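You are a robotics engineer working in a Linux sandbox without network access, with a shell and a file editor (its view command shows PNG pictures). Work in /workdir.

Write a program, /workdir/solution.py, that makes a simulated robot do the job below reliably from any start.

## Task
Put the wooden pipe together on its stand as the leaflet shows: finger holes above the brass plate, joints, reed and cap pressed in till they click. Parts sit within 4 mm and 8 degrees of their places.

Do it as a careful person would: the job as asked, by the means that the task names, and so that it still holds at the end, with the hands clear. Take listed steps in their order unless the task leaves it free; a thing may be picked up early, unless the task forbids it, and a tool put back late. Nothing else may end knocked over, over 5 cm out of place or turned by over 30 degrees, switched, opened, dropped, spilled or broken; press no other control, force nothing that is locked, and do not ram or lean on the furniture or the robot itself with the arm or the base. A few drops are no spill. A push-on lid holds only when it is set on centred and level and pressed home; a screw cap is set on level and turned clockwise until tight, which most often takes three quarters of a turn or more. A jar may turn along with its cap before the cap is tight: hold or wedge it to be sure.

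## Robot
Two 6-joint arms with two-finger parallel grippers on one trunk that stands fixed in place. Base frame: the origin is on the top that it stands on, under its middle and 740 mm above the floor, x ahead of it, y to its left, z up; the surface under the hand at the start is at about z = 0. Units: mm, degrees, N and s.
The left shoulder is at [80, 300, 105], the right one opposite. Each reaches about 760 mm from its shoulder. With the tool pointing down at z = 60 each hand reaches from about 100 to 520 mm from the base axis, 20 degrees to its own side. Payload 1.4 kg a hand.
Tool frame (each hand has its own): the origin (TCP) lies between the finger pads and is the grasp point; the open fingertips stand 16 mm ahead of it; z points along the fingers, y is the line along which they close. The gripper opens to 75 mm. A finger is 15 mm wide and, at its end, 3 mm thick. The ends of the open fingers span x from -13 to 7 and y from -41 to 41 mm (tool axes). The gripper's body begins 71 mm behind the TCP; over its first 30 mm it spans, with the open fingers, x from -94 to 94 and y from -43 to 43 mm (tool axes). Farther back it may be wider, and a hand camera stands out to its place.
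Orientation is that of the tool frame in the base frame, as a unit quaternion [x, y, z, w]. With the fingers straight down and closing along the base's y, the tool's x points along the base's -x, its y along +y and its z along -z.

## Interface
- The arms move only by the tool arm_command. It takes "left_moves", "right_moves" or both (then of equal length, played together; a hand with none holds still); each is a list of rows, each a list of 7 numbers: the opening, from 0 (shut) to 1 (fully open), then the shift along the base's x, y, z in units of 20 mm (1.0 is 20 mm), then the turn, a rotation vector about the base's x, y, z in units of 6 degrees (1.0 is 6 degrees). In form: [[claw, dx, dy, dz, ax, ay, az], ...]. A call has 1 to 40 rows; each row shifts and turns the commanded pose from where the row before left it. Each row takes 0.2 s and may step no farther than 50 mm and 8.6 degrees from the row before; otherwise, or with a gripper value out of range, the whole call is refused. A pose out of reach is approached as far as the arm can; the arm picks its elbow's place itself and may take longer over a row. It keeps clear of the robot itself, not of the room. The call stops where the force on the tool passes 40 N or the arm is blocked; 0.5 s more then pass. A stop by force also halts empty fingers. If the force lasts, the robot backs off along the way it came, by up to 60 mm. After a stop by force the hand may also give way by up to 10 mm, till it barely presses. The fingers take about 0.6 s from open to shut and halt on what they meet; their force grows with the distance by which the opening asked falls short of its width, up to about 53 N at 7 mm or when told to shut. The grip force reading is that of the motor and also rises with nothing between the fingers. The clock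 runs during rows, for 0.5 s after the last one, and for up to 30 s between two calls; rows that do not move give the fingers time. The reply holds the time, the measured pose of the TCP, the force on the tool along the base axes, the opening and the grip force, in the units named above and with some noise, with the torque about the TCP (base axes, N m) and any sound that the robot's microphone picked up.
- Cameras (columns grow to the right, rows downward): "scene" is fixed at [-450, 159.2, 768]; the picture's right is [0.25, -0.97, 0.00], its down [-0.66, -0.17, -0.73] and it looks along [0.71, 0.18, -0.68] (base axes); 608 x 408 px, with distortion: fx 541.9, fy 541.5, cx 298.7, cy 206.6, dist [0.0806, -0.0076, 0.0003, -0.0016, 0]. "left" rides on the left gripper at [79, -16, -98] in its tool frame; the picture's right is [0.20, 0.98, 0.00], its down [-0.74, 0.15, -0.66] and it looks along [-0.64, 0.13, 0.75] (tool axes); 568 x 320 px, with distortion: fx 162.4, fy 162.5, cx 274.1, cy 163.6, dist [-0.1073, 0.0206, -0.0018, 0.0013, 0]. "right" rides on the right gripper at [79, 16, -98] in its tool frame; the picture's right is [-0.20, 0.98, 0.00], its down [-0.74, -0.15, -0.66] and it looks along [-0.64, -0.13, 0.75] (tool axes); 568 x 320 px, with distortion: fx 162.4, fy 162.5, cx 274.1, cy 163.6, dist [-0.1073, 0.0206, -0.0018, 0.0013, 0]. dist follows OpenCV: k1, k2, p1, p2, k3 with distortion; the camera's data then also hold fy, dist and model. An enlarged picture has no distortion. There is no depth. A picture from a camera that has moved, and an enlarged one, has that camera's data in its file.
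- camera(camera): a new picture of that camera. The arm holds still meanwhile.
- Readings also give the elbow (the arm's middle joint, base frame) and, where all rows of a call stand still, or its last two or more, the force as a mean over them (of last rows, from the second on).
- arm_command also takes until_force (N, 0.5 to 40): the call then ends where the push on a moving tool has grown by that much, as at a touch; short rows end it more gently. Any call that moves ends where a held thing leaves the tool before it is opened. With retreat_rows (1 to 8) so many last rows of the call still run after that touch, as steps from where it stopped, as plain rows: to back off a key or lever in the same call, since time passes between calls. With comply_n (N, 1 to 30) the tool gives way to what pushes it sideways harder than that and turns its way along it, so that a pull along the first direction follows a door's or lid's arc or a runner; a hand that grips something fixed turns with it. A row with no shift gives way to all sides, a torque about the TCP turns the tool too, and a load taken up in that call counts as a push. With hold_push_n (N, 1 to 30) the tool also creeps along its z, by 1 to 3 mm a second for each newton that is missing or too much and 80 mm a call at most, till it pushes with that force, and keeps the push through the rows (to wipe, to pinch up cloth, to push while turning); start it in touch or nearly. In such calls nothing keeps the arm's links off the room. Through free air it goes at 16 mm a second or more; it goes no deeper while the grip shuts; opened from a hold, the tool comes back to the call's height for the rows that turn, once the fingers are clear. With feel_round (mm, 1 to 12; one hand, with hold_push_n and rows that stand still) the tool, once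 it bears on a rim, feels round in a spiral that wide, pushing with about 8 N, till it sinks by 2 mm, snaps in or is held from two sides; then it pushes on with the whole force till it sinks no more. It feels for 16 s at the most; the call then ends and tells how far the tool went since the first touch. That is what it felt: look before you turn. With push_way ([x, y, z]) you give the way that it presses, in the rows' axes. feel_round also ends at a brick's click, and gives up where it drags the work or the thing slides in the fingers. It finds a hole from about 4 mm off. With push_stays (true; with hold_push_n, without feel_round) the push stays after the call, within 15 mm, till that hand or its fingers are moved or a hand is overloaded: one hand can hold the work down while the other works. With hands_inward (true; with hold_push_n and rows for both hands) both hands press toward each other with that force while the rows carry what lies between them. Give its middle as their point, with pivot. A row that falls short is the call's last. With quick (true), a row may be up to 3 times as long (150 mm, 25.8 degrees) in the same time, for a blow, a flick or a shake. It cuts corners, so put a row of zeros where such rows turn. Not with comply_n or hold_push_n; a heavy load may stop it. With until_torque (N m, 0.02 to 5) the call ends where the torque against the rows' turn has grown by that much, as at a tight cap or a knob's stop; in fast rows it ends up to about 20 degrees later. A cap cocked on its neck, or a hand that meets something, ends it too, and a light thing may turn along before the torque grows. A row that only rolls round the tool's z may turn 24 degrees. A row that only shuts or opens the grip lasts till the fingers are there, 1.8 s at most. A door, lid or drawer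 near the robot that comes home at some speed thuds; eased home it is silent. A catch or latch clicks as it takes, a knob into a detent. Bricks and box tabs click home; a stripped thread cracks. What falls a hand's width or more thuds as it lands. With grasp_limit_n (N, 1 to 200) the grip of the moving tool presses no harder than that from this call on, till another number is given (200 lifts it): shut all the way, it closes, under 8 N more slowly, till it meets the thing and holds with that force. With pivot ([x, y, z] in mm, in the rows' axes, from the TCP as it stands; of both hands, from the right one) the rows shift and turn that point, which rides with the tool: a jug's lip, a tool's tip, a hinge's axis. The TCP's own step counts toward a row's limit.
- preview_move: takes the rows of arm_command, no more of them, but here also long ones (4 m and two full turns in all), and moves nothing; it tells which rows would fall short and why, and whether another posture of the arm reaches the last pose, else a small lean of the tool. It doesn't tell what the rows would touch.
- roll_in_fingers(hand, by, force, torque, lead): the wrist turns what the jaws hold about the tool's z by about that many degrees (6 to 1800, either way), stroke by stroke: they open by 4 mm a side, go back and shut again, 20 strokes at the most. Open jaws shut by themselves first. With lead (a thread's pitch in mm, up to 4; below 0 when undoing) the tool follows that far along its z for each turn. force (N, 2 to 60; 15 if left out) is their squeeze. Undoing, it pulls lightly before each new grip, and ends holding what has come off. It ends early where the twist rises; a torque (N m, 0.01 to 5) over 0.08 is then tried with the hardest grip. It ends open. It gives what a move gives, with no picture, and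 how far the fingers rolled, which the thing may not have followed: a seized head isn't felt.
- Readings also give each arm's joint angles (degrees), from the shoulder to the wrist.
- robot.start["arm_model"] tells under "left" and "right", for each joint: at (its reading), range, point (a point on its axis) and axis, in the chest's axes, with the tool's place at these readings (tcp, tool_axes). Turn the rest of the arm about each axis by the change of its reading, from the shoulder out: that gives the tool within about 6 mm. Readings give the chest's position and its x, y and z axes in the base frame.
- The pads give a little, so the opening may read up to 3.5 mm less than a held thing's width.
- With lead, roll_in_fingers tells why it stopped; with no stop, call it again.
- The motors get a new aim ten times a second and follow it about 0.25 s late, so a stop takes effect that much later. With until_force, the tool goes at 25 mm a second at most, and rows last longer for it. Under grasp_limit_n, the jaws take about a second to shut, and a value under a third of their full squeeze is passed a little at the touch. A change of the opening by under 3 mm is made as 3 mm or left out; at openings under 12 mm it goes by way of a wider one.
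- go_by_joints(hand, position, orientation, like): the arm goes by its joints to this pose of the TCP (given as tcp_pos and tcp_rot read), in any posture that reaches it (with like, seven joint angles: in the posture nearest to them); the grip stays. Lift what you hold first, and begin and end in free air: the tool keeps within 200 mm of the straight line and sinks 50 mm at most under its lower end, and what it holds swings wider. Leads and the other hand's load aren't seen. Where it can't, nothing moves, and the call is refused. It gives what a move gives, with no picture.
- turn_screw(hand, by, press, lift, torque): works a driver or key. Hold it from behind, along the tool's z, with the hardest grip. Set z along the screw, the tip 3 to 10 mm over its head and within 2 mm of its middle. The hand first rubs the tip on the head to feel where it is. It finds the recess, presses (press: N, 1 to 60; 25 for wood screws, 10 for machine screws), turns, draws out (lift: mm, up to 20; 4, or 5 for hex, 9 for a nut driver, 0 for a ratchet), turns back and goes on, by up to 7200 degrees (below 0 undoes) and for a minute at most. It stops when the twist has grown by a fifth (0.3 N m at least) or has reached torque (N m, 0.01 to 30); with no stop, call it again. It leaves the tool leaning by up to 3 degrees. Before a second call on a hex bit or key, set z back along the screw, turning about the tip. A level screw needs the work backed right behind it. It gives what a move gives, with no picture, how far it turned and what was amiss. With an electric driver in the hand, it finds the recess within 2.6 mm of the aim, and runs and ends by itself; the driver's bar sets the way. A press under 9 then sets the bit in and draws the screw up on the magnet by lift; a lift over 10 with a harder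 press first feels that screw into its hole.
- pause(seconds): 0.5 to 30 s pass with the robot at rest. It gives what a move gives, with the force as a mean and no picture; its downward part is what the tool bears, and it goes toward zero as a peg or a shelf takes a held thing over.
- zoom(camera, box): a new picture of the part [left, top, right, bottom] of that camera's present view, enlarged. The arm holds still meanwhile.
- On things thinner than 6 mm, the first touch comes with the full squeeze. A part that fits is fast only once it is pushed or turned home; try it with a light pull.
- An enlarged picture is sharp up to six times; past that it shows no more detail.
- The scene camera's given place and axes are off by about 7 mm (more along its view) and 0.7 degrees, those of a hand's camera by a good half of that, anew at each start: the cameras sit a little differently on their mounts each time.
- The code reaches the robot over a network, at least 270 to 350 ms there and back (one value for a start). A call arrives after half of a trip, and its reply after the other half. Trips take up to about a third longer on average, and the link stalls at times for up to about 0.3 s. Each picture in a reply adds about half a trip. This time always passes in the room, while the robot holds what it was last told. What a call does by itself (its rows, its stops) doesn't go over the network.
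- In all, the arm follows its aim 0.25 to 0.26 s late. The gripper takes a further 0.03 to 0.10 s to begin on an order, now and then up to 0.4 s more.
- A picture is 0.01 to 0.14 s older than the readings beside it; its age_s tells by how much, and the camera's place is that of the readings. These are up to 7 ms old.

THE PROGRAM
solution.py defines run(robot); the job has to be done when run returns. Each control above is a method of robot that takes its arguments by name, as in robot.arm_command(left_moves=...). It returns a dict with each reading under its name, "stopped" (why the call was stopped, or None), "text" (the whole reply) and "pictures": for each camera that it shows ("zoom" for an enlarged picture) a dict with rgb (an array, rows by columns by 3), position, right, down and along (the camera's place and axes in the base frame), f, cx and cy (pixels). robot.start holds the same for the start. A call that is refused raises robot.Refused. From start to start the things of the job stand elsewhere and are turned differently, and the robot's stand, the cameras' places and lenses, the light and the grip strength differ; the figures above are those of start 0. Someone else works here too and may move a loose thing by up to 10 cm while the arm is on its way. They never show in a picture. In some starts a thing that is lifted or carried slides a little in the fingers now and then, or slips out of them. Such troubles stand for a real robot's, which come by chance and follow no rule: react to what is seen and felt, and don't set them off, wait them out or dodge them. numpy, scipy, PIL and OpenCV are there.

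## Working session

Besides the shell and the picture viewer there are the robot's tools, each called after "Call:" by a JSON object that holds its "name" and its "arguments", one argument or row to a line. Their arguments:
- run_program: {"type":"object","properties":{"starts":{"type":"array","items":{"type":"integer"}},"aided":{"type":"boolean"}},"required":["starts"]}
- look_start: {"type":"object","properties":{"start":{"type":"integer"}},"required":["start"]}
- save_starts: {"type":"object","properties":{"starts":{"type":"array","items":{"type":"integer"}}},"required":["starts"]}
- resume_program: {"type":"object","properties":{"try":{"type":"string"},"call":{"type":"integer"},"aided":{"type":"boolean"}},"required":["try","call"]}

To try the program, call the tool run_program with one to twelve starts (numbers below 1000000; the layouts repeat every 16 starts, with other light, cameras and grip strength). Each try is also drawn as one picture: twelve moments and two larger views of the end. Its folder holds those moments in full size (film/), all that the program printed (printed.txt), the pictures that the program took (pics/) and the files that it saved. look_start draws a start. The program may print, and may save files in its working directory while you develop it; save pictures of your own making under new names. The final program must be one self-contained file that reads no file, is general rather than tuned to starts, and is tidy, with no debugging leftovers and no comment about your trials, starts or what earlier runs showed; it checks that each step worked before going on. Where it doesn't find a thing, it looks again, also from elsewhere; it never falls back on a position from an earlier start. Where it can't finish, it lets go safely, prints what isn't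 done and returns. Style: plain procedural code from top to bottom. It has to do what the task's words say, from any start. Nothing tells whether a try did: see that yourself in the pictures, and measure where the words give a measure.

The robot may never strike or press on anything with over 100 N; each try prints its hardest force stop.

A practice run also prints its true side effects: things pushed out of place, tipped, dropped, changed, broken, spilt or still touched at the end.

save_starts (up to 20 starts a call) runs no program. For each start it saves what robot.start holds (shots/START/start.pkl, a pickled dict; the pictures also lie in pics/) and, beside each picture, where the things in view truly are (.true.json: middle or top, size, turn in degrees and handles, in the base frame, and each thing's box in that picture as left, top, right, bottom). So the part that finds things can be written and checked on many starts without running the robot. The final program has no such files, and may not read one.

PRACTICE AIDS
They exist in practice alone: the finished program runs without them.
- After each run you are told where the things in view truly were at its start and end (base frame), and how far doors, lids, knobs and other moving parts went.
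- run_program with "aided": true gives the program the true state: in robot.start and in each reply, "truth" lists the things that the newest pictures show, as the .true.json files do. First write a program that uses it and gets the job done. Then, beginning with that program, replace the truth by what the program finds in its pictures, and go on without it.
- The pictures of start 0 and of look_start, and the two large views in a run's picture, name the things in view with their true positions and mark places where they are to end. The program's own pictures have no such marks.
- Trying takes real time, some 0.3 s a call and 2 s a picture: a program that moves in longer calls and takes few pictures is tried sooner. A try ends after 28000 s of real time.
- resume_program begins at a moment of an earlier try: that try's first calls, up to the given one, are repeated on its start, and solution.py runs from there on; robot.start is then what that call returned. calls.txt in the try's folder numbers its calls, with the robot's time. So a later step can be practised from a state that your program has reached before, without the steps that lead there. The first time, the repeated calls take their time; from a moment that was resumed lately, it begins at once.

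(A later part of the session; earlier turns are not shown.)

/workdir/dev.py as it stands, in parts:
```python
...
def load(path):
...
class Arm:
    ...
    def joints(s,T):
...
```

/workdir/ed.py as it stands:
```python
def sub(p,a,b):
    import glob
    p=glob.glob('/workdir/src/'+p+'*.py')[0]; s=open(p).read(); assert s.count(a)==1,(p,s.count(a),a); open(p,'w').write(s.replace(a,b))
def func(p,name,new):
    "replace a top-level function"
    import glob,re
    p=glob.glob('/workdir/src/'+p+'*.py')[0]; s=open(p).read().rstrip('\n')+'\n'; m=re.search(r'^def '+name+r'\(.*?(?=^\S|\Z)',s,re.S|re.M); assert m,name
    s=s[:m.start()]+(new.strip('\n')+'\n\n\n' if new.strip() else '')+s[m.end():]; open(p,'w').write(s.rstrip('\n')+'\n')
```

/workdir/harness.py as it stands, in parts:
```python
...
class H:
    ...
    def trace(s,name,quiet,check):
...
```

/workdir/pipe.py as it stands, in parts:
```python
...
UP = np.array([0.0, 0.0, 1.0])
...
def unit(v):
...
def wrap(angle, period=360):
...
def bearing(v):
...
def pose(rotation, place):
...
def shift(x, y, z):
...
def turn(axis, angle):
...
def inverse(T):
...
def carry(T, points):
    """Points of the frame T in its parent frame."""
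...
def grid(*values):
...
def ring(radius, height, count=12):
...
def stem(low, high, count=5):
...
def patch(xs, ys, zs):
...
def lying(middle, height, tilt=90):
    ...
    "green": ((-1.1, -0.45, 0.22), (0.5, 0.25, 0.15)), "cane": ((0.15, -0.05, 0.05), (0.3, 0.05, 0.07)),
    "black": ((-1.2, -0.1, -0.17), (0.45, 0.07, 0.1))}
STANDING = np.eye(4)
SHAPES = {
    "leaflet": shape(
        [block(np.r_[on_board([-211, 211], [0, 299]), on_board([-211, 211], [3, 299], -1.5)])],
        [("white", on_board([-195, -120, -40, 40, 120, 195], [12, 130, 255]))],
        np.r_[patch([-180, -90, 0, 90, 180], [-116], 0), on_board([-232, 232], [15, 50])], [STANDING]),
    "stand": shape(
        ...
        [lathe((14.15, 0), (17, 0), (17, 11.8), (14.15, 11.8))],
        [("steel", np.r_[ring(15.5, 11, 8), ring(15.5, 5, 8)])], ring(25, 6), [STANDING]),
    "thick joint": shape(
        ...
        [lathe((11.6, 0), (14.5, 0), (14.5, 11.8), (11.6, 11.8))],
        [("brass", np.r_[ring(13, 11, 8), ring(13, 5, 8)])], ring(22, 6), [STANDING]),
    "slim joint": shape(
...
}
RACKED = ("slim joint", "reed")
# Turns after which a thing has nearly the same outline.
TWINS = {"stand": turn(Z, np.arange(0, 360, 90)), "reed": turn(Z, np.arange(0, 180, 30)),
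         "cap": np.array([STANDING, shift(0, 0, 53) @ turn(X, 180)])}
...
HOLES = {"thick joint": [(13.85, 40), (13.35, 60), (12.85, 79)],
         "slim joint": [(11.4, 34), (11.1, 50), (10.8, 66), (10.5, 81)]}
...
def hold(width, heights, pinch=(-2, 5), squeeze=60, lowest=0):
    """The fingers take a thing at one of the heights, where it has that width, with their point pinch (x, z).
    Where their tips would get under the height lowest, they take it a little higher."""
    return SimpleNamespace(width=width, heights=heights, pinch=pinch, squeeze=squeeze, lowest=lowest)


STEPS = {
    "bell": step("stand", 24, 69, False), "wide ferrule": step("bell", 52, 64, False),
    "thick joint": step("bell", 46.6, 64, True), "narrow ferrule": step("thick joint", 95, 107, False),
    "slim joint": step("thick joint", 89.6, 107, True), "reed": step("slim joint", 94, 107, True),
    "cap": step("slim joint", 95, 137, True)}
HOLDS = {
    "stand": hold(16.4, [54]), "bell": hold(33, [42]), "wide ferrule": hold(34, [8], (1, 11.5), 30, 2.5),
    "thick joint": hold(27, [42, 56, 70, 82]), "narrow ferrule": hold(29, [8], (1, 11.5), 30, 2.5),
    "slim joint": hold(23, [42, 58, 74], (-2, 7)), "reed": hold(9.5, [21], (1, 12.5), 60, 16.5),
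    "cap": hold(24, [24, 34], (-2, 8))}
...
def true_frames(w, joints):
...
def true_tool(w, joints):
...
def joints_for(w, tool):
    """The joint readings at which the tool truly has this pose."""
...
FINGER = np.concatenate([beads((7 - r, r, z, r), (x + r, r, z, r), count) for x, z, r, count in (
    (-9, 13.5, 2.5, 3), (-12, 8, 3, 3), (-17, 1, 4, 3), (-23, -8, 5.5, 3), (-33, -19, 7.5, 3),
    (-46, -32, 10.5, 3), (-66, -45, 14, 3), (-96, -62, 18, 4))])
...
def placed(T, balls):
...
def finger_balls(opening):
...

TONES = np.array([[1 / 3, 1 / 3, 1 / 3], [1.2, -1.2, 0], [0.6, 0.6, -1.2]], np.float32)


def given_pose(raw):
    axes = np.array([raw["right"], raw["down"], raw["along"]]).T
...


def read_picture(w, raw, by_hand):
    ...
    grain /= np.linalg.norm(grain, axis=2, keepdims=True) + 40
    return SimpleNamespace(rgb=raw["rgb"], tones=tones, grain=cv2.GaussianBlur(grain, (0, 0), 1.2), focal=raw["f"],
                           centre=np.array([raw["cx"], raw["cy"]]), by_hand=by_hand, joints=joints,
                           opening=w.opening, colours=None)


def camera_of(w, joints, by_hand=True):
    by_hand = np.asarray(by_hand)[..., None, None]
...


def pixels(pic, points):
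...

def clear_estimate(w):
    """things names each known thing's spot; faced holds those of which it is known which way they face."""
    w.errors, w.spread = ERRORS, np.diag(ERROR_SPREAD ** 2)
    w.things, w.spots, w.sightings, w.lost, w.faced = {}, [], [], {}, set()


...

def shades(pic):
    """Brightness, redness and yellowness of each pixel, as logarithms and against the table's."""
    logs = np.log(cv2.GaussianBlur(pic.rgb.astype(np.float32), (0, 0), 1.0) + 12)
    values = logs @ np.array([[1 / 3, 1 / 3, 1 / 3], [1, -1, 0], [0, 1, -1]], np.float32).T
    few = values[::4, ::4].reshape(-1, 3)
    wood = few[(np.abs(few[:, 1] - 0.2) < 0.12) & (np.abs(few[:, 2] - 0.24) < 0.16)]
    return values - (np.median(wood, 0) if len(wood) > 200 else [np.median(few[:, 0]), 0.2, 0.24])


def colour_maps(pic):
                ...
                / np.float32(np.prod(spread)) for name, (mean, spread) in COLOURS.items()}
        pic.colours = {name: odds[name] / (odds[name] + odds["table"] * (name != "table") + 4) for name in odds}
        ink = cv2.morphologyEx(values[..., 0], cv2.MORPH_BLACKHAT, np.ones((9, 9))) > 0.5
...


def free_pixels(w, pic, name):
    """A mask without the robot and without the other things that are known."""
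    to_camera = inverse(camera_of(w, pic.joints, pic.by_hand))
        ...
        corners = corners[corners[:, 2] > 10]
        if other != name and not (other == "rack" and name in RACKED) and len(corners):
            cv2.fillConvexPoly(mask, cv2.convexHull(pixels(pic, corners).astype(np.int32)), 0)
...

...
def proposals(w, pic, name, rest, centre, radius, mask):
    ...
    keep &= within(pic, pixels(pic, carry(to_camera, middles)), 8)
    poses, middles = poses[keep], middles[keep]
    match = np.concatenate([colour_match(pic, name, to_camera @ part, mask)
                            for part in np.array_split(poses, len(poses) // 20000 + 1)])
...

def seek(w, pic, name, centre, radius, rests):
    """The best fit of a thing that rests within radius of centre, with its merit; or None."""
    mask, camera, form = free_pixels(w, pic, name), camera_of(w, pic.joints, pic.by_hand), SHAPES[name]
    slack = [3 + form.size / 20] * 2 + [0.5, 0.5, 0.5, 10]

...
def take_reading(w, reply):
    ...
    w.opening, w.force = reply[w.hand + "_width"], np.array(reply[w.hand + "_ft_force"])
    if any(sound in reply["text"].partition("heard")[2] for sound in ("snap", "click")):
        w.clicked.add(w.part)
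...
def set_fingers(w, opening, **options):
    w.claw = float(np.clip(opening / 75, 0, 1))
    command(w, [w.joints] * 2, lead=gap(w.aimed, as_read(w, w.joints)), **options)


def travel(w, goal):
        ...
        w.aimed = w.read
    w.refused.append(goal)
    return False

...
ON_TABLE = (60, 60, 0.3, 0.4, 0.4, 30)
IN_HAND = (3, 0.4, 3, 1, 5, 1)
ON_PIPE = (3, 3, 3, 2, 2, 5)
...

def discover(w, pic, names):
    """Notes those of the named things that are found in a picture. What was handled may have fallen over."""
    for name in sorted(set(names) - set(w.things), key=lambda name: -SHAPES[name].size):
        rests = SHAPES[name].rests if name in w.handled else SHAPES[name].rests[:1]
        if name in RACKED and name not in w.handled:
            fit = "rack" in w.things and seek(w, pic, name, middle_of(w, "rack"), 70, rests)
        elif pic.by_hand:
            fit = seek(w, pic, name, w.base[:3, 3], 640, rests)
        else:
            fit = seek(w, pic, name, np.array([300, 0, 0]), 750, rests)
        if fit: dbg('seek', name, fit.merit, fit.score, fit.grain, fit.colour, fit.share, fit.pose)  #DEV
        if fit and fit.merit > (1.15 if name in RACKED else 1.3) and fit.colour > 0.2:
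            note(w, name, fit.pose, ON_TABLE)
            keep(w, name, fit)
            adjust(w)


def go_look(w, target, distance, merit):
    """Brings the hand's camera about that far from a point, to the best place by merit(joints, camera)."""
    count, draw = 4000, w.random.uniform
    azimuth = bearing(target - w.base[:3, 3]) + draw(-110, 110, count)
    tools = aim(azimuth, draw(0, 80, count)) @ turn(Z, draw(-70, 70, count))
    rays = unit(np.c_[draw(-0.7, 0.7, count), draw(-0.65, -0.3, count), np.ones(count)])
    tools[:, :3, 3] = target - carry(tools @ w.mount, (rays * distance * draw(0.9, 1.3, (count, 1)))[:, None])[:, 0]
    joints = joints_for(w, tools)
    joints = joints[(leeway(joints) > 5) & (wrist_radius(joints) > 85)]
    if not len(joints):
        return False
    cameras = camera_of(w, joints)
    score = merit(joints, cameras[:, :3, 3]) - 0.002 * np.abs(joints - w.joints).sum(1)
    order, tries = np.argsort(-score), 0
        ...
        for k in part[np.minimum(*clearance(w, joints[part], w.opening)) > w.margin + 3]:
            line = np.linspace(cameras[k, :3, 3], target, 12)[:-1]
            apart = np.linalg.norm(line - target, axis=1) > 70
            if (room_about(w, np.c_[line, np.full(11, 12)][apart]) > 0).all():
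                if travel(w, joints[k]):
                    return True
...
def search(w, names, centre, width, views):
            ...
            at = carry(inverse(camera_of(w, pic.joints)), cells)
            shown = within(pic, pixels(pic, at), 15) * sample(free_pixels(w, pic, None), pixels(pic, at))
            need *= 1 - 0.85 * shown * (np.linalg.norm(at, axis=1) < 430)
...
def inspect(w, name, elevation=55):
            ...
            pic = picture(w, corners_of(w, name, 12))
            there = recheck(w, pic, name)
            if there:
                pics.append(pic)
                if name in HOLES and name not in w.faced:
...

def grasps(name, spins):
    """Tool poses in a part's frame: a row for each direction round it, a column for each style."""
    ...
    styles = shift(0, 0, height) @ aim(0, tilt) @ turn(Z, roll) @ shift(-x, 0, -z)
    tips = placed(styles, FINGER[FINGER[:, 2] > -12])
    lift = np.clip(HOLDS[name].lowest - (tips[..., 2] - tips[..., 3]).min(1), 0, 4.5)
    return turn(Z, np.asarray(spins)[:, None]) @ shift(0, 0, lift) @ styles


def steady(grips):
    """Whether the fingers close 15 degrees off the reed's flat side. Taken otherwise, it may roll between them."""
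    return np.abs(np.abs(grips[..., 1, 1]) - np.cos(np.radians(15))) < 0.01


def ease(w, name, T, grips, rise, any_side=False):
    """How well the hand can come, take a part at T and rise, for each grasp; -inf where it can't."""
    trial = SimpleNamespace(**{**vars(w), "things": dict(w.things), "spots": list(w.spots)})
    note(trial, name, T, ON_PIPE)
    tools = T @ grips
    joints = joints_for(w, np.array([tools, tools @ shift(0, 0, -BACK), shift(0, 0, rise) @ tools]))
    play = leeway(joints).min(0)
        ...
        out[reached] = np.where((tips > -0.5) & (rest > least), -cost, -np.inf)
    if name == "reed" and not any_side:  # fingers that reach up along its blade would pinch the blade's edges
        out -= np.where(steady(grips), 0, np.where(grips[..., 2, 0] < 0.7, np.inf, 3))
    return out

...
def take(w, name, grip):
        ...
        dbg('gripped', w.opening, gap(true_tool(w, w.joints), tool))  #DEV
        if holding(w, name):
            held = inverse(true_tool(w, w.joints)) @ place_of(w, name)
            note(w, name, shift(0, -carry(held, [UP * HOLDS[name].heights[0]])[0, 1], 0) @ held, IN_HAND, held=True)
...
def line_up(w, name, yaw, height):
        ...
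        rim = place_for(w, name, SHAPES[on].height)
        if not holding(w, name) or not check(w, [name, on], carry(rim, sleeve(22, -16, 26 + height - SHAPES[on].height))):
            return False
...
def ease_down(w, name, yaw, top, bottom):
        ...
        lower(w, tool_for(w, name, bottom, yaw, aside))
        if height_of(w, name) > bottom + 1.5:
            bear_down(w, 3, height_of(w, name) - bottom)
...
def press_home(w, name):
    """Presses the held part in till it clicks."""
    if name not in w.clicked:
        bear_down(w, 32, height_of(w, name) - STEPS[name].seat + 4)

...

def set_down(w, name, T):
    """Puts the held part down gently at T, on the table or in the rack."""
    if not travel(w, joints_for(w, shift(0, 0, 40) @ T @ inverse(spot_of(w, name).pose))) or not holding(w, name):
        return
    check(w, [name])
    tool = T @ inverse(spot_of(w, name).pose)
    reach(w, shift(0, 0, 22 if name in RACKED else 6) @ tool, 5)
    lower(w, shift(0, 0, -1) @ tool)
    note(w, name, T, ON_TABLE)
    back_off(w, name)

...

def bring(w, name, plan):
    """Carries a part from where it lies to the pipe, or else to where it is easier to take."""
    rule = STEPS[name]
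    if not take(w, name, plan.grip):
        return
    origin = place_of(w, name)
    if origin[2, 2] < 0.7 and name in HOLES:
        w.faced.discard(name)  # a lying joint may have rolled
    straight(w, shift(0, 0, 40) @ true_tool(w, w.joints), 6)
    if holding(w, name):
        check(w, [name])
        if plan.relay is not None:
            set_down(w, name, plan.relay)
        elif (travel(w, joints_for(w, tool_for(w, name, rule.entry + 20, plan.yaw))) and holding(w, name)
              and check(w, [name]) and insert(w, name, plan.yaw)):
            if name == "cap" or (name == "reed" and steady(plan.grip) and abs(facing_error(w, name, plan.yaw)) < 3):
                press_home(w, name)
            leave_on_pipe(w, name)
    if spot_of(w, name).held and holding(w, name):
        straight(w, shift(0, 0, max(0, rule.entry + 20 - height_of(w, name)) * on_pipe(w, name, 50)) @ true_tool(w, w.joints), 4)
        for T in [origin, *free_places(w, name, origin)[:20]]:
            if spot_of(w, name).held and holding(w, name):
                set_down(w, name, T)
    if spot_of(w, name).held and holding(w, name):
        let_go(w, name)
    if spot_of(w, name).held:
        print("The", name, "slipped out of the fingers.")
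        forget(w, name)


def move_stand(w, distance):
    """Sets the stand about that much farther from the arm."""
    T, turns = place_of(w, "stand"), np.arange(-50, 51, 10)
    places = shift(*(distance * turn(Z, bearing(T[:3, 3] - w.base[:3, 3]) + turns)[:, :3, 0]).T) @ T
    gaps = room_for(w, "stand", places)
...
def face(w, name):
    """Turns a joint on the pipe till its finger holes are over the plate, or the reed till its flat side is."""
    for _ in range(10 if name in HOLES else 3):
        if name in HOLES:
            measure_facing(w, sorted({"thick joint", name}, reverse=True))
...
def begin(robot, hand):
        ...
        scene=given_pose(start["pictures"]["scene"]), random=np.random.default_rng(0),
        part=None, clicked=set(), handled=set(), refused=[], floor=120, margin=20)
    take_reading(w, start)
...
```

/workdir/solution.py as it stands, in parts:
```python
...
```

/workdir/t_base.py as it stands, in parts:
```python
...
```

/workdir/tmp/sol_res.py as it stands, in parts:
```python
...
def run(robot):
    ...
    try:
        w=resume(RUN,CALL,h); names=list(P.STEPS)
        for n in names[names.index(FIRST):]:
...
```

```bash
cd /workdir && cat > tmp/e1.py <<'E'
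from ed import *
sub('b_','''    "black": ((-1.2, -0.1, -0.17), (0.45, 0.07, 0.1))}''','''    "black": ((-1.2, -0.1, -0.17), (0.45, 0.07, 0.1)), "lit boxwood": ((0.32, -0.06, 0.12), (0.08, 0.035, 0.07))}''')
sub('e_','''def given_pose(raw):''','''SHADES = np.array([[1 / 3, 1 / 3, 1 / 3], [1, -1, 0], [0, 1, -1]], np.float32)
TABLE = patch(np.arange(150, 451, 15), np.arange(-450, 451, 15), 0)
TINTS = np.arange(-0.05, 0.41, 0.01)


def given_pose(raw):''')
sub('e_','''[0.6, 0.6, -1.2]], np.float32)


SHADES''','''[0.6, 0.6, -1.2]], np.float32)
SHADES''')
sub('e_','''def camera_of(''','''def table_tint(w, pic):
    """The redness and yellowness that a camera gives the table: the commonest warm ones that it has seen there."""
    uv = pixels(pic, carry(inverse(camera_of(w, pic.joints, pic.by_hand)), TABLE))
    seen = np.log(sample(pic.rgb, uv[within(pic, uv)]) + 12.0) @ SHADES[1:].T
    w.tints[int(pic.by_hand)] += np.histogram2d(*seen.T, [np.r_[TINTS, 0.41] - 0.005] * 2)[0]
    tints = np.column_stack(grid(TINTS, TINTS))
    counts = cv2.GaussianBlur(w.tints[int(pic.by_hand)], (0, 0), 1.5).ravel()
    return tints[np.argmax(counts * np.exp(6 * np.minimum(tints.sum(1), 0.45)))]


def camera_of(''')
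sub('e_','''    return SimpleNamespace(rgb=raw["rgb"], tones=tones, grain=cv2.GaussianBlur(grain, (0, 0), 1.2), focal=raw["f"],
                           centre=np.array([raw["cx"], raw["cy"]]), by_hand=by_hand, joints=joints,
                           opening=w.opening, colours=None)
''','''    pic = SimpleNamespace(rgb=raw["rgb"], tones=tones, grain=cv2.GaussianBlur(grain, (0, 0), 1.2), focal=raw["f"],
                          centre=np.array([raw["cx"], raw["cy"]]), by_hand=by_hand, joints=joints,
                          opening=w.opening, colours=None)
    pic.tint = table_tint(w, pic)
    return pic
''')
func('g_','shades','''
def shades(pic):
    """Brightness, redness and yellowness of each pixel, as logarithms and against the table's."""
    values = np.log(cv2.GaussianBlur(pic.rgb.astype(np.float32), (0, 0), 1.0) + 12) @ SHADES.T
    few = values[::4, ::4].reshape(-1, 3)
    wood = few[np.linalg.norm(few[:, 1:] - pic.tint, axis=1) < 0.09]
    return values - np.float32(np.median(wood, 0) if len(wood) > 200 else [np.median(few[:, 0]), *pic.tint])
''')
sub('g_','''        pic.colours = {name''','''        odds["boxwood"] += odds.pop("lit boxwood")
        pic.colours = {name''')
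sub('g_','''    poses, middles = poses[keep], middles[keep]
''','''    if name == "leaflet":  # it stands ahead and shows its front to both the robot and the camera
        keep &= (middles[:, 0] > 200) & ((poses[:, :3, Y] * unit(middles)).sum(1) > 0.1)
        keep &= ((to_camera @ poses)[:, :3, :3] @ LEAFLET_BACK * unit(carry(to_camera, middles))).sum(1) > 0.2
    poses, middles = poses[keep], middles[keep]
''')
sub('b_','''RACKED = (''','''LEAFLET_BACK = turn(X, 60)[:3, :3] @ -UP
RACKED = (''')
sub('z_','''part=None, clicked''','''tints=np.zeros((2, len(TINTS), len(TINTS))), part=None, clicked''')
sub('z_','''        clear_estimate(w)
        centre = overview(w)
    else:''','''        moving = any(fit.by_hand for fit in w.sightings)
        clear_estimate(w)
        if moving:  # else the arm was held up by something that the scene's picture only seemed to show
            centre = overview(w)
    else:''')
E
PYTHONPATH=. python3 tmp/e1.py && python3 t_base.py && time OMP_NUM_THREADS=1 python3 t_over.py
```

```text
leaflet found 108 WRONG [(7, 112, 1.45)] missed [(0, 256), (0, 272), (8, 280), (14, 206), (14, 238), (14, 254), (14, 270)]
stand found 100 WRONG [] missed [(0, 224), (0, 240), (0, 288), (2, 2), (4, 212), (4, 244), (5, 5), (5, 213), (5, 229), (5, 245), (5, 261), (5, 293), (11, 11), (13, 205), (13, 253), (13, 269)]
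rack found 107 WRONG [] missed 
bell found 108 WRONG [] missed 
wrong hand []
real	2m40.778s
user	5m0.113s
sys	0m8.739s
```

```bash
cd /workdir && cat > t_col3.py <<'E'
from t_util import *
from collections import defaultdict
import re
R=pickle.load(open('tmp/wide.pkl','rb')); M=defaultdict(lambda:defaultdict(list)); W={}
for run,i,raw,j,o,seen in R:
    if run not in W:
        end=int(re.search(r'CHECKPOINT (\d+) make_room',open(f'runs/{run}/trace.txt').read()).group(1)); W[run]=pickle.load(open(f'runs/{run}/w_{end}.pkl','rb')); W[run].tints=np.zeros((2,len(TINTS),len(TINTS)))
    w=W[run]; pic=read_picture(w,raw,True); pic.opening=o
    for n,(S,q,v) in seen.items():
        c=colour_match(pic,n,S); M[n][run].append((c,q+.7*c))
np.set_printoptions(precision=2)
for n in M:
    a=np.concatenate([np.array(x) for x in M[n].values()]); ok=lambda x:(np.array(x)[:,0]>.2)&(np.array(x)[:,1]>(1.15 if n in RACKED else 1.3))
    print(n,len(a),'colour pct',np.percentile(a[:,0],[2,10,50]),'merit',np.percentile(a[:,1],[2,10,50]),'ok %.2f'%ok(a).mean(),'weak',[(r[4:],int(ok(x).sum()),len(x)) for r,x in M[n].items() if ok(x).mean()<.5])
E
OMP_NUM_THREADS=1 python3 t_col3.py
```

```text
stand 174 colour pct [ 0.50  0.58  0.76] merit [ 1.73  1.88  2.08] ok 0.99 weak []
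thick joint 43 colour pct [ 0.23  0.27  0.34] merit [ 1.09  1.37  1.60] ok 0.91 weak [('start20', 0, 1), ('start46', 2, 5)]
slim joint 30 colour pct [ 0.22  0.31  0.40] merit [ 1.23  1.29  1.43] ok 0.97 weak []
cap 41 colour pct [ 0.51  0.57  0.67] merit [ 1.39  1.55  1.67] ok 0.98 weak []
narrow ferrule 45 colour pct [ 0.41  0.46  0.71] merit [ 1.51  1.69  1.99] ok 1.00 weak []
bell 49 colour pct [ 0.62  0.67  0.71] merit [ 1.68  1.75  1.86] ok 0.98 weak []
wide ferrule 22 colour pct [ 0.49  0.52  0.78] merit [ 1.58  1.65  1.94] ok 1.00 weak []
rack 25 colour pct [ 0.50  0.54  0.70] merit [ 1.33  1.62  1.94] ok 0.96 weak []
```

```bash
cd /workdir && cat > tmp/e2.py <<'E'
from ed import *
# shapes
sub('b_','''ring(15.5, 5, 8)])], ring(25, 6), [STANDING]),''','''ring(15.5, 5, 8)])], ring(25, 6), [STANDING, lying(5.9, 17)]),''')
sub('b_','''ring(13, 5, 8)])], ring(22, 6), [STANDING]),''','''ring(13, 5, 8)])], ring(22, 6), [STANDING, lying(5.9, 14.5)]),''')
sub('b_','''RACKED = ("slim joint", "reed")
''','''RACKED = ("slim joint", "reed")
TOPS = {"stand": 22, "rack": 24}  # heights of the flat tops on which a part may come to lie
''')
sub('b_','''    Where their tips would get under the height lowest, they take it a little higher."""''','''    Where their tips would get under the height lowest at the first of them, they take it a little higher."""''')
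sub('b_','hold(9.5, [21], (1, 12.5)','hold(9.5, [21, 17.5], (1, 12.5)')
# finding
sub('g_','''def free_pixels(w, pic, name):
    """A mask without the robot and without the other things that are known."""''','''def free_pixels(w, pic, but=()):
    """A mask without the robot and without the things that are known."""''')
sub('g_','''if other != name and not (other == "rack" and name in RACKED) and len(corners):''','''if other not in but and len(corners):''')
sub('g_','''def seek(w, pic, name, centre, radius, rests):
    """The best fit of a thing that rests within radius of centre, with its merit; or None."""
    mask, camera, form = free_pixels(w, pic, name), camera_of(w, pic.joints, pic.by_hand), SHAPES[name]
''','''def seek(w, pic, name, rests, centre, radius, under=None):
    """The best fit of a thing that rests within radius of centre, with its merit; or None."""
    mask, camera, form = free_pixels(w, pic, [under]), camera_of(w, pic.joints, pic.by_hand), SHAPES[name]
''')
sub('j_','free_pixels(w, pic, None)','free_pixels(w, pic)')
sub('j_','''IN_HAND =''','''FALLEN = (60, 60, 2, 5, 5, 30)
IN_HAND =''')
func('j_','discover','''
def discover(w, pic, names):
    """Notes those of the named things that are found in a picture. What was handled may have fallen anywhere."""
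    centre, radius = (w.base[:3, 3], 640) if pic.by_hand else (np.array([300, 0, 0]), 750)
    for name in sorted(set(names) - set(w.things), key=lambda name: -SHAPES[name].size):
        fallen = name in w.handled and name in STEPS
        rests = SHAPES[name].rests[name in RACKED:None if fallen else 1]
        fits = [seek(w, pic, name, rests, centre, radius)]
        for under in set(TOPS) & set(w.things):
            raised = [shift(0, 0, TOPS[under]) @ rest for rest in rests if fallen]
            if under == "rack" and name in RACKED:
                raised.append(SHAPES[name].rests[0])
            fits.append(seek(w, pic, name, raised, middle_of(w, under), 70, under))
        fit = max((fit for fit in fits if fit and fit.colour > 0.2), key=lambda fit: fit.merit, default=None)
        for f in filter(None, fits): dbg('seek', name, f.merit, f.score, f.grain, f.colour, f.share, f.pose)  #DEV
        if fit and fit.merit > (1.15 if name in RACKED else 1.3):
            note(w, name, fit.pose, FALLEN if fallen else ON_TABLE)
            keep(w, name, fit)
            adjust(w)


def in_view(w, joints, target):
    """Whether neither a thing nor the arm itself stands between the hand's camera and a point."""
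    line = np.c_[np.linspace(camera_of(w, joints)[:3, 3], target, 16)[:-1], np.full(15, 12)]
    apart = np.linalg.norm(line[:, :3] - target, axis=1) > 70
    return (room_about(w, line[apart]) > 0).all() and (room_from_arm(true_frames(w, joints[None]), line[None]) > 0).all()
''')
sub('j_','''    cameras = camera_of(w, joints)
    score = merit(joints, cameras[:, :3, 3]) - 0.002''','''    score = merit(joints, camera_of(w, joints)[:, :3, 3]) - 0.002''')
sub('j_','''            line = np.linspace(cameras[k, :3, 3], target, 12)[:-1]
            apart = np.linalg.norm(line - target, axis=1) > 70
            if (room_about(w, np.c_[line, np.full(11, 12)][apart]) > 0).all():
''','''            if in_view(w, joints[k], target):
''')
sub('k_','''            there = recheck(w, pic, name)
            if there:
''','''            if shown_edges(w, pic, name, expect(w, pic, spot_of(w, name))[0])[2] < 0.2:
                continue
            there = recheck(w, pic, name)
            if there:
''')
# grasping
sub('l_','''    lift = np.clip(HOLDS[name].lowest - (tips[..., 2] - tips[..., 3]).min(1), 0, 4.5)
''','''    lift = np.clip(HOLDS[name].lowest + height - height[0] - tip_height(styles), 0, 4.5)
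''')
sub('l_','''    tips = placed(styles, FINGER[FINGER[:, 2] > -12])
''','')
sub('l_','''def grasps(name, spins):''','''def tip_height(grips):
    tips = placed(grips, FINGER[FINGER[:, 2] > -12])
    return (tips[..., 2] - tips[..., 3]).min(-1)


def grasps(name, spins):''')
func('l_','steady','''
def steady(grips):
    """Whether the fingers can press the reed in: high enough, and 15 degrees off its flat side, where it can't roll."""
    return (np.abs(np.abs(grips[..., 1, 1]) - np.cos(np.radians(15))) < 0.01) & (tip_height(grips) > 15)


def off_blade(grips):
    """Whether the fingers stay under the reed's blade, so that they can't pinch its edges."""
    blade = carry(inverse(grips), stem(31, 43, 4))[..., None, ::2]
    return (np.linalg.norm(blade - FINGER[:, :3:2], axis=-1) > FINGER[:, 3]).all((-1, -2))
''')
sub('l_','''    if name == "reed" and not any_side:  # fingers that reach up along its blade would pinch the blade's edges
        out -= np.where(steady(grips), 0, np.where(grips[..., 2, 0] < 0.7, np.inf, 3))
''','''    if name == "reed" and not any_side:
        out -= np.where(steady(grips), 0, np.where(off_blade(grips), 3, np.inf))
''')
func('l_','holding','''
def holding(w):
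    """Whether the fingers are still as wide as when the part was last seen between them."""
    return not w.slipped and abs(w.opening - w.width) < 4


def in_hand(w, name):
    """Looks where the held part is now, also if it has slid far; false if it is not between the fingers."""
    spot = spot_of(w, name)
    if w.slipped or not spot.held:
        return False
    if holding(w) and check(w, [name]):
        return True
    tool = true_tool(w, w.joints)
    slides = np.multiply.outer(np.arange(0, 31, 5), [-tool[2, :3], spot.pose[:3, 2], -spot.pose[:3, 2]])
    guesses = pose(np.eye(3), slides.reshape(-1, 3)) @ spot.pose
    guesses = [T for T in guesses if room(SHAPES[name].solids, T, finger_balls(0)).min() < 0]
    pic = picture(w, corners_of(w, name, 30))
    fits = [loose_fit(w, pic, name, T) for T in guesses]
    best = max(fits, key=quality)
    dbg('slid', w.opening, *[quality(fit) for fit in fits])  #DEV
    if quality(best) > 1:
        note(w, name, guesses[fits.index(best)], IN_HAND, held=True)
        keep(w, name, best)
        adjust(w)
        w.width = w.opening
    return holding(w)
''')
sub('l_','''        if holding(w, name):
            held =''','''        if -5 < w.opening - HOLDS[name].width < 3:
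            w.width, w.slipped = w.opening, False
            held =''')
sub('i_','''    if any(sound in''','''    w.slipped |= "left the tool" in reply["text"]
    if any(sound in''')
sub('i_','''    w.refused.append(goal)
''','''    if not w.slipped:
        w.refused.append(goal)
''')
sub('z_','part=None, clicked=set()','part=None, width=0, slipped=False, clicked=set()')
sub('m_','if not holding(w, name) or not check(w, [name, on]','if not holding(w) or not check(w, [name, on]')
func('m_','set_down','''
def set_down(w, name, T):
    """Puts the held part down gently at T, on the table or in the rack."""
    if travel(w, joints_for(w, shift(0, 0, 40) @ T @ inverse(spot_of(w, name).pose))) and in_hand(w, name):
        tool = T @ inverse(spot_of(w, name).pose)
        reach(w, shift(0, 0, 22 if name in RACKED and T[2, 2] > 0.7 else 6) @ tool, 5)
        lower(w, shift(0, 0, -1) @ tool)
        note(w, name, T, FALLEN)
        back_off(w, name)
''')
func('m_','bring','''
def bring(w, name, plan):
    """Carries a part from where it lies to the pipe, or else to where it is easier to take."""
    above = STEPS[name].entry + 20
    if not take(w, name, plan.grip):
        return
    origin = place_of(w, name)
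    if origin[2, 2] < 0.7:
        w.faced.discard(name)  # a lying part may have rolled
    straight(w, shift(0, 0, 40) @ true_tool(w, w.joints), 6)
    if in_hand(w, name):
        if plan.relay is not None:
            set_down(w, name, plan.relay)
        elif (travel(w, joints_for(w, tool_for(w, name, above, plan.yaw))) and in_hand(w, name)
              and insert(w, name, plan.yaw)):
            grip = inverse(spot_of(w, name).pose)
            ready = name in w.faced and steady(plan.grip) and abs(facing_error(w, name, plan.yaw)) < 3
            if name == "cap" or (name == "reed" and ready and 13.5 < tip_height(grip) < 20):
                press_home(w, name)
            leave_on_pipe(w, name)
    if in_hand(w, name):
        if on_pipe(w, name, 50):
            straight(w, shift(0, 0, max(0, above - height_of(w, name))) @ true_tool(w, w.joints), 4)
        for T in [origin, *free_places(w, name, origin)[:20]]:
            if spot_of(w, name).held and holding(w):
                set_down(w, name, T)
    if in_hand(w, name):
        let_go(w, name)
    if spot_of(w, name).held:
        print("The", name, "slipped out of the fingers.")
        forget(w, name)
        set_fingers(w, HOLDS[name].width + SPARE)
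    w.slipped = False
''')
sub('m_','''    for _ in range(10 if name in HOLES else 3):
''','''    for _ in range(10 if name in HOLES else 6):
''')
E
PYTHONPATH=. python3 tmp/e2.py && python3 t_base.py && grep -n "holding(" src/*.py | cut -c1-140; cat t_plan2.py | head -50; cat t_reed.py | head -30
```

```text
src/l_grasp.py:67:def holding(w):
src/l_grasp.py:77:    if holding(w) and check(w, [name]):
src/l_grasp.py:92:    return holding(w)
src/m_fit.py:16:        if not holding(w) or not check(w, [name, on], carry(rim, sleeve(22, -16, 26 + height - SHAPES[on].height))):
src/m_fit.py:139:            if spot_of(w, name).held and holding(w):
"reed plans for all layouts and pipe angles"
from t_reed import *
from harness import brief
import pipe,time
from multiprocessing import Pool
def work(s):
    out=[]; res=[]; pipe.dbg=lambda *a: out.append(a)
    w,tr=world_of(s); yaw=yaw_of(tr['stand'])
    for n,r in STEPS.items():
        if n=='reed': break
        note(w,n,place_for(w,n,r.seat,yaw),ON_PIPE)
    T=place_of(w,'thick joint'); near=bearing(w.base[:3,3]-T[:3,3]); a0=wrap(yaw-90-near)
    for ang in (65,72,80,90,100,108,115):
        spin_estimate(w,'thick joint',wrap(near+90+np.sign(a0)*ang-yaw_of(place_of(w,'thick joint')))); w.faced.add('reed')
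        plan_carry(w,'reed'); a=[o for o in out if o[0]=='plan'][-1]; res.append('%5.1f/%4.1f az%3d t%2.0f'%(a[4],a[6],a[10],a[12]))
    return '%2d d%3.0f a%4.0f '%(s,np.linalg.norm((T-w.base)[:2,3]),a0)+' |'.join(res)
if __name__=='__main__':
    with Pool(2) as pool: print('\n'.join(pool.map(work,range(16))))
from t_util import *
import pipe
def world_of(s):
    st=pickle.load(open(f'shots/{s}/start.pkl','rb')); st.setdefault('text',''); tr=truth(s); w=begin(SimpleNamespace(start=st),'left' if tr['stand'][1,3]>0 else 'right'); w.floor,w.margin=0,15
    if 'reed' not in tr: tr['reed']=tr['rack']@shift(58,0,11)
    if 'leaflet' not in tr: tr['leaflet']={12:shift(591,79,0)@turn(Z,-140),15:shift(540,-70,0)@turn(Z,-45)}[s]
    if 'cap' not in tr: tr['cap']=tpose({'name': 'reed cap', 'centre': [19.0, -128.0, 12.0], 'size': [24.0, 24.0, 53.0], 'yaw': -39.0, 'tilt': 90})
    d=tr['stand'][:3,3]-w.base[:3,3]; d[2]=0
    if np.linalg.norm(d)<235: tr['stand']=shift(*42*unit(d))@tr['stand']
    for n,T in tr.items(): note(w,n,T,ON_TABLE)
    w.table=np.array([middle_of(w,n)[:2] for n in w.things if n!='leaflet']); w.faced={'reed','slim joint'}
    return w,tr
if __name__=='__main__':
  for s in range(16):
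    w,tr=world_of(s)
    for n,r in list(STEPS.items())[:5]: note(w,n,place_for(w,n,r.seat,yaw_of(tr['stand'])),ON_PIPE)
    T=tr['reed']; g=grasps('reed',AZIMUTHS); f=lambda a:' '.join('%4.1f'%-v if np.isfinite(v) else '   .' for v in a)
    S=place_for(w,'reed',94,yaw_of(tr['stand']))
    print(s,'reed r %.0f'%np.hypot(*(T-w.base)[:2,3]),'stand r %.0f'%np.hypot(*(tr['stand']-w.base)[:2,3]), 'rack rel yaw %.0f'%wrap(yaw_of(tr['rack'])-bearing((T-w.base)[:3,3])))
    print('  take',f(ease(w,'reed',T,g,40).max(0).reshape(-1,2).max(1)[:13]),'| any',f(ease(w,'reed',T,g,40,True).max(0).reshape(-1,2).max(1)[:13]))
    print('  put ',f(ease(w,'reed',S,g,33).max(0).reshape(-1,2).max(1)[:13]),'| any',f(ease(w,'reed',S,g,33,True).max(0).reshape(-1,2).max(1)[:13]))
```

```bash
cd /workdir && cat > tmp/e3.py <<'E'
from ed import *
sub('m_','''        set_fingers(w, HOLDS[name].width + SPARE)
    w.slipped = False
''','''        set_fingers(w, HOLDS[name].width + SPARE)
''')
sub('i_','''as_read(w, w.joints)), **options)
''','''as_read(w, w.joints)), **options)
    w.slipped = False
''')
sub('l_','w.width, w.slipped = w.opening, False','w.width = w.opening')
sub('m_','''    if name not in w.clicked:
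        bear_down(w, 32''','''    if holding(w) and name not in w.clicked:
        bear_down(w, 32''')
sub('m_','''        if height_of(w, name) > bottom + 1.5:''','''        if holding(w) and height_of(w, name) > bottom + 1.5:''')
E
PYTHONPATH=. python3 tmp/e3.py && python3 t_base.py && cat > t_plan3.py <<'E'
"plans for fallen parts"
from t_reed import *
import pipe,time
from collections import defaultdict
from multiprocessing import Pool
def work(s):
    out=[]; res=[]; pipe.dbg=lambda *a: out.append(a); rng=np.random.default_rng(s)
    w,tr=world_of(s); yaw=yaw_of(tr['stand']); w.faced=set()
    for n,r in STEPS.items():
        if n=='reed':
            T=place_of(w,'thick joint'); near=bearing(w.base[:3,3]-T[:3,3]); spin_estimate(w,'thick joint',wrap(near+90+75-yaw_of(T)))
        for k,rest in enumerate(SHAPES[n].rests):
            if k==0 and n in RACKED or (len(sys.argv)>1 and n[:4] not in sys.argv): continue
            done=0
            while done<2:
                a,b=tr[n][:2,3],tr['stand'][:2,3]; p=a+(b-a)*rng.uniform(0,1.1)+rng.normal(0,35,2); T=shift(*p,0)@turn(Z,rng.uniform(0,360))@rest
                g=room_for(w,n,T)
                if g<0:
                    T=shift(0,0,22)@T
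                    if room_for(w,n,shift(0,0,1)@T)<0 or np.abs(carry(inverse(tr['stand']),[[*p,0]])[0,:2]).max()>58: continue
                note(w,n,T,FALLEN); t=time.process_time(); plan=plan_carry(w,n); done+=1
                kind='none' if not plan else 'direct' if plan.relay is None else 'relay'
                if kind=='relay':
                    note(w,n,plan.relay,FALLEN); p2=plan_carry(w,n)
                    if not p2 or p2.relay is not None: kind='relay2'
                res.append((n,k,kind,s,round(float(g)),round(float(np.linalg.norm(p-w.base[:2,3]))),time.process_time()-t))
        note(w,n,place_for(w,n,r.seat,yaw),ON_PIPE)
    return res
if __name__=='__main__':
    with Pool(2) as pool: R=sum(pool.map(work,range(16)),[])
    D=defaultdict(list)
    for r in R: D[r[:2]].append(r)
    for k,v in D.items(): print(k,{x:sum(r[2]==x for r in v) for x in('direct','relay','relay2','none')},'t %.1f'%max(r[-1] for r in v),[r[3:6] for r in v if r[2] in('none','relay2')])
E
time OMP_NUM_THREADS=1 python3 t_plan3.py
```

```text
('bell', 0) {'direct': 32, 'relay': 0, 'relay2': 0, 'none': 0} t 0.4 []
('bell', 1) {'direct': 10, 'relay': 12, 'relay2': 0, 'none': 10} t 1.8 [(2, -11, 397), (3, -11, 212), (4, 2, 344), (4, -11, 264), (5, 0, 312), (6, -11, 452), (7, -11, 274), (8, -11, 215), (13, -11, 243), (14, 13, 171)]
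('wide ferrule', 0) {'direct': 31, 'relay': 0, 'relay2': 0, 'none': 1} t 1.7 [(8, 1, 164)]
('wide ferrule', 1) {'direct': 20, 'relay': 8, 'relay2': 0, 'none': 4} t 1.2 [(0, 6, 256), (5, 205, 43), (9, 14, 166), (12, 2, 239)]
('thick joint', 0) {'direct': 25, 'relay': 2, 'relay2': 0, 'none': 5} t 2.8 [(1, -10, 402), (2, -10, 385), (2, -10, 388), (11, 29, 512), (13, -11, 260)]
('thick joint', 1) {'direct': 32, 'relay': 0, 'relay2': 0, 'none': 0} t 1.4 []
('narrow ferrule', 0) {'direct': 29, 'relay': 3, 'relay2': 0, 'none': 0} t 2.4 []
('narrow ferrule', 1) {'direct': 20, 'relay': 6, 'relay2': 0, 'none': 6} t 1.0 [(1, -9, 494), (3, 32, 373), (7, -9, 283), (8, -9, 287), (12, 3, 253), (13, 11, 194)]
('slim joint', 1) {'direct': 18, 'relay': 4, 'relay2': 0, 'none': 10} t 2.0 [(1, 13, 186), (4, 11, 99), (4, 1, 131), (5, -10, 271), (5, -10, 274), (9, -10, 295), (10, 8, 375), (13, -8, 269), (14, 8, 342), (15, -11, 312)]
('reed', 1) {'direct': 16, 'relay': 6, 'relay2': 0, 'none': 10} t 1.6 [(3, 19, 303), (3, -9, 277), (4, 5, 255), (6, 8, 402), (7, 25, 356), (9, 6, 283), (11, 5, 376), (12, 10, 207), (13, -9, 274), (15, 8, 407)]
('cap', 0) {'direct': 24, 'relay': 6, 'relay2': 0, 'none': 2} t 1.4 [(0, 7, 396), (7, -8, 251)]
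('cap', 1) {'direct': 28, 'relay': 4, 'relay2': 0, 'none': 0} t 7.2 []
real	2m2.094s
user	3m39.563s
sys	0m4.395s
```

```bash
cd /workdir && ls runs/019_start46/w_* | tr '\n' ' '; cat >> harness.py <<'E'
_resume=resume
def resume(path,call,h):
    w=_resume(path,call,h)
    for k,v in dict(tints=np.zeros((2,len(P.TINTS),len(P.TINTS))),width=0,slipped=False).items():
        if not hasattr(w,k): setattr(w,k,v)
    if not w.tints.any():
        for c,p in w.lenses.items():
            if c=='scene': P.read_picture(w,p,False)
        P.picture(w)
    return w
E
sed -e "s/RUN,CALL,FIRST=.*/RUN,CALL,FIRST='019_start46',613,'reed'/" tmp/sol_res.py > solution.py; tail -3 runs/019_start46/calls.txt | cut -c1-150; tail -3 runs/019_start46/trace.txt
```

```text
runs/019_start46/w_130.pkl runs/019_start46/w_176.pkl runs/019_start46/w_223.pkl runs/019_start46/w_251.pkl runs/019_start46/w_274.pkl runs/019_start46/w_282.pkl runs/019_start46/w_371.pkl runs/019_start46/w_444.pkl runs/019_start46/w_456.pkl runs/019_start46/w_479.pkl runs/019_start46/w_508.pkl runs/019_start46/w_614.pkl runs/019_start46/w_69.pkl runs/019_start46/w_75.pkl 612 939.4 s zoom
613 942.1 s preview_move
614 943.9 s arm_command
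 614  943.9   travel([-24.6  24.7  82.0  78.0   5.0   1.9]) -> True
 614  943.9 CHECKPOINT 614 
 614  943.9 END cpu 113
```

```bash
cd /workdir && cat >> harness.py <<'E'
def sabotage(h,names,seed):
    "practice only: drops each of these parts once on its way, to try the recovery"
    rng=np.random.default_rng(seed); left=set(names); cmd=P.command
    def command(w,postures,*a,**opt):
        n=w.part
        if n in left and n in w.things and P.spot_of(w,n).held and sys._getframe(1).f_code.co_name=='travel' and len(postures)>3:
            left.discard(n); k=int(rng.integers(1,len(postures)-1)); cmd(w,postures[:k])
            w.claw=(w.opening+12)/75; cmd(w,postures[k:k+3]); w.claw=0; cmd(w,[w.joints]*2)
            h.dbg('DROPPED',n,k,len(postures),P.true_tool(w,w.joints)); w.slipped=True; w.aimed=w.read
            return False
        return cmd(w,postures,*a,**opt)
    P.command=command
E
sed -e "s/RUN,CALL,FIRST=.*/RUN,CALL,FIRST='019_start46',614,'reed'/" -e "s/names=list(P.STEPS)/names=list(P.STEPS); sabotage(h,['cap'],1)/" tmp/sol_res.py > solution.py
```

```text
(no output)
```

Call:
{"name": "resume_program", "arguments": {
  "try": "019_start46",
  "call": 614,
  "aided": true
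}}

```text
start 46: the program ran to its end; ended at 1391 s after 269 calls; force stops 0; side effects: none; picture: runs/025_start46/film.png
truly, at the start (base frame, mm): pipe stand middle [277.0, -123.0, 34.0], turned 94.0 degrees; pipe bell middle [94.0, -68.0, 32.0], turned -125.0 degrees; wide ferrule middle [251.0, -316.0, 6.0], turned -153.0 degrees; narrow ferrule middle [141.0, -241.0, 6.0], turned 40.0 degrees; thick pipe joint middle [371.0, -267.0, 15.0], turned 102.0 degrees; slim pipe joint middle [266.0, -487.0, 61.0], turned -96.0 degrees; cane reed middle [295.0, -537.0, 33.0], turned -61.0 degrees; reed cap middle [194.0, -222.0, 12.0], turned 139.0 degrees; joint rack middle [266.0, -487.0, 12.0], turned -61.0 degrees; leaflet middle [476.0, -16.0, 133.0], turned -46.0 degrees
truly, at the end (base frame, mm): pipe stand middle [277.0, -123.0, 34.0], turned 94.0 degrees; pipe bell middle [278.0, -124.0, 56.0], turned 151.0 degrees; wide ferrule middle [278.0, -124.0, 82.0], turned 115.0 degrees; narrow ferrule middle [278.0, -124.0, 172.0], turned 144.0 degrees; thick pipe joint middle [278.0, -124.0, 125.0], turned 93.0 degrees; slim pipe joint middle [278.0, -124.0, 215.0], turned 93.0 degrees; reed cap middle [279.0, -125.0, 283.0], turned 155.0 degrees; leaflet middle [476.0, -16.0, 133.0], turned -46.0 degrees; joint rack middle [267.0, -487.0, 12.0], turned -61.0 degrees
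The cap slipped out of the fingers.
straight True
```

```bash
cd /workdir; grep -v "travel(\|go_look(\|recheck\| lower \| bear \|^ *[0-9]* *[0-9.]* *-> True\|observe(" runs/025_start46/trace.txt | cut -c1-170 | head -120; python3 t_slip.py 025
```

```text
 615  943.9 CHECKPOINT 615 fit_part
 615  943.9 fit_part(reed)
 615  943.9   turn_aside([-105  -75   75  105])
 615  943.9   fetch(reed)
 615  943.9     locate(reed)
 615  943.9       inspect(reed)
 621  951.0         twins reed 3.63 3.11 2.97 2.81 2.71 3.06
 621  951.0     plan reed -10.40 pick -3.98 put -5.36 spin -89.43 az 355 tilt 90.00 roll 0 h 17.50 feasible 4 27
 621  951.0     bring(reed,<ns>)
 621  951.0       take(reed,T[-0.1 12.5 20.0])
 631  964.9         gripped 7.90 [ 0.6  0.1 -0.1  0.0 -0.1  0.1]
 637  974.2       insert(reed,500.92)
 637  974.2         line_up(reed,500.92,113.00)
 639  974.2           miss [  0.7   0.8 -14.7  -0.5  -0.1   0.3]
 651  991.3         inserted reed 95.30 [0.0 0.0]
 651  991.3       leave_on_pipe(reed)
 653  995.2   inspect(reed,20)
 660 1009.5     twins reed 3.44 2.70 2.21 2.62 2.11 2.55
 660 1009.5   on pipe reed [-1.6  1.0  1.0] tilt 0.89
 660 1009.5   CHECKPOINT 660 face
 660 1009.5   face(reed)
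 660 1009.5     facing error -84.30
 660 1009.5     stroke(reed,-84.30)
 660 1009.5       stroke -50.00 -2.37 az 275 tilt 82.50
 660 1009.5       take(reed,T[-1.1 12.2 21.7])
 669 1022.1         gripped 7.90 [-0.1 -0.2  0.4 -0.0 -0.2  0.0]
 671 1026.7       turned [-0.5  0.4 -0.1 -0.0  0.3  0.3] F [ 0.7 -1.1 -0.4]
 673 1030.6     inspect(reed,20)
 679 1040.3       twins reed 3.30 2.64 2.25 2.45 2.73 3.13
 679 1040.3     facing error -32.40
 679 1040.3     stroke(reed,-32.40)
 679 1040.3       stroke -32.40 0.84 az 345 tilt 75.00
 679 1040.3       take(reed,T[-11.4   3.1  26.8])
 688 1054.0         gripped 7.90 [ 0.7  0.1 -0.3 -0.0 -0.1 -0.2]
 692 1059.6       turned [-0.5  0.2  0.1 -0.1 -0.2  0.2] F [ 0.2 -0.5  1.9]
 694 1063.5     inspect(reed,20)
 701 1075.1       twins reed 3.31 2.62 2.59 2.22 1.89 2.77
 701 1075.1     facing error 1.82
 701 1075.1   CHECKPOINT 701 take_in_place
 701 1075.1   take_in_place(reed)
 701 1075.1     in place -1.91 tilt 75.00
 701 1075.1     take(reed,T[-11.4   3.1  26.8])
 714 1094.9       gripped 7.90 [-0.1 -0.1 -0.2 -0.3  0.3  0.2]
 714 1094.9   press_home(reed)
 720 1104.7     TEXT heard: snap
 721 1110.3     eased [-0.2  0.9 -2.0 -0.1 -0.1  0.1] F [ 0.2 -0.6 -0.2]
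 721 1110.3   leave_on_pipe(reed)
 723 1114.2   inspect(reed,20)
 730 1125.5     twins reed 3.66 2.45 3.00 2.73 2.34 2.80
 730 1125.5   on pipe reed [-1.2  0.3  0.6] tilt 0.69
 730 1125.5   CHECKPOINT 730 face
 730 1125.5   face(thick joint)
 730 1125.5     measure_facing([thick joint])
 733 1130.9       holes thick joint 359 1.29 0.81 3
 733 1130.9       holes at -1.07 yaw 55.42 stand 93.90
 734 1130.9       holes thick joint 165 0.02 0.39 3
 737 1134.2       holes thick joint 0 1.31 0.73 3
 737 1134.2       holes at 0.22 yaw 55.64 stand 93.90
 738 1134.2       holes thick joint 166 0.06 0.41 3
 738 1134.2       yaws [55.4 55.6] stand 93.90
 738 1134.2     facing error 38.37
 738 1134.2     stroke(thick joint,38.37)
 738 1134.2       stroke 38.37 1.26 az 315 tilt 60.00
 738 1134.2       take(thick joint,T[-3.8  3.8 42.8])
 745 1152.8         gripped 28.80 [-0.4  0.4  0.3  0.3  0.2 -0.1]
 747 1156.6       turned [ 0.4 -0.6  0.2 -0.4 -0.3 -0.5] F [-1.0  0.1 -0.2]
 749 1160.5     measure_facing([thick joint])
 752 1168.9       holes thick joint 1 1.02 0.30 3
 753 1168.9       holes thick joint 173 0.05 0.71 3
 756 1172.6       holes thick joint 81 0.02 0.39 3
 757 1172.6       holes thick joint 166 0.04 0.70 3
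 757 1172.6       yaws [] stand 93.90
 757 1172.6     facing error 0.50
 757 1172.6 CHECKPOINT 757 fit_part
 757 1172.6 fit_part(cap)
 757 1172.6   fetch(cap)
 757 1172.6     locate(cap)
 757 1172.6       inspect(cap)
 763 1188.0         twins cap 4.15 3.25
 763 1188.0     plan cap -3.02 pick -0.79 put -2.23 spin 0.01 az 325 tilt 90.00 roll 0 h 24 feasible 24 123
 763 1188.0     bring(cap,<ns>)
 763 1188.0       take(cap,T[-8.0 -0.0 22.0])
 774 1204.2         gripped 23.00 [-0.7 -0.1 -0.3 -0.1 -0.0 -0.3]
 779 1213.1         TEXT heard: thud
 780 1214.3         DROPPED cap 12 26 T[ 229.4 -147.8  274.4]
 781 1217.2       forget(cap)
 782 1218.6     locate(cap)
 782 1218.6       search({..},[ 237.4 -156.5  -17.8],120,14)
 785 1225.9         seek cap 0.99 0.38 0.32 0.40 1.00 T[  31.1 -207.4   12.0]
 785 1225.9         seek cap 0.93 0.50 0.26 0.24 1.00 T[ 220.7 -159.8   34.0]
 788 1236.0         seek cap 1.70 0.68 0.65 0.53 0.89 T[158.0   4.5  12.0]
 788 1236.0         seek cap 1.11 0.51 0.40 0.30 0.88 T[298.9 -76.1  34.0]
 788 1236.0       inspect(cap)
 794 1244.2         twins cap 4.30 3.16
 794 1244.2     plan cap -2.93 pick -0.70 put -2.23 spin -0.00 az 325 tilt 90.00 roll 0 h 24 feasible 22 123
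 794 1244.2     bring(cap,<ns>)
 794 1244.2       take(cap,T[-8.0  0.0 22.0])
 802 1257.0         gripped 23.00 [-0.1 -0.1 -0.1 -0.1  0.2 -0.1]
 809 1267.6       insert(cap,418.93)
 809 1267.6         line_up(cap,418.93,143)
 811 1267.6           miss [  2.2   1.4 -12.3  -0.4   1.3   0.5]
 816 1273.9           miss [-0.5 -0.1  0.0  0.1  0.3  0.1]
 830 1291.7         inserted cap 112.61 [0.0 0.0]
 830 1291.7         line_up(cap,418.93,113.00)
 832 1291.7           miss [-0.7 -0.1  0.5  0.4 -0.7 -0.0]
 843 1306.6         eased [-0.4 -0.5 -0.3 -0.0  0.1 -0.2] F [-0.2 -0.4 -0.5]
 843 1306.6         inserted cap 96.79 [0.0 0.0]
 843 1306.6       press_home(cap)
 847 1312.3         TEXT heard: snap
 848 1315.6         eased [-0.6 -0.4 -0.6 -0.3  0.0 -0.3] F [0.9 0.4 0.3]
 848 1315.6       leave_on_pipe(cap)
 850 1319.5   inspect(cap,20)
 856 1329.3     twins cap 3.44 2.44
 856 1329.3   on pipe cap [-1.5  0.5 -2.0] tilt 0.73
 856 1329.3   CHECKPOINT 856 face
 856 1329.3   face(thick joint)
 856 1329.3     measure_facing([thick joint])
 859 1335.3       holes thick joint 359 0.97 0.43 3
 859 1335.3       holes at -0.47 yaw 92.93 stand 93.93
 860 1335.3       holes thick joint 171 0.03 0.71 3
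025_start46 reed-slim yaw -1.0 grips 7
```

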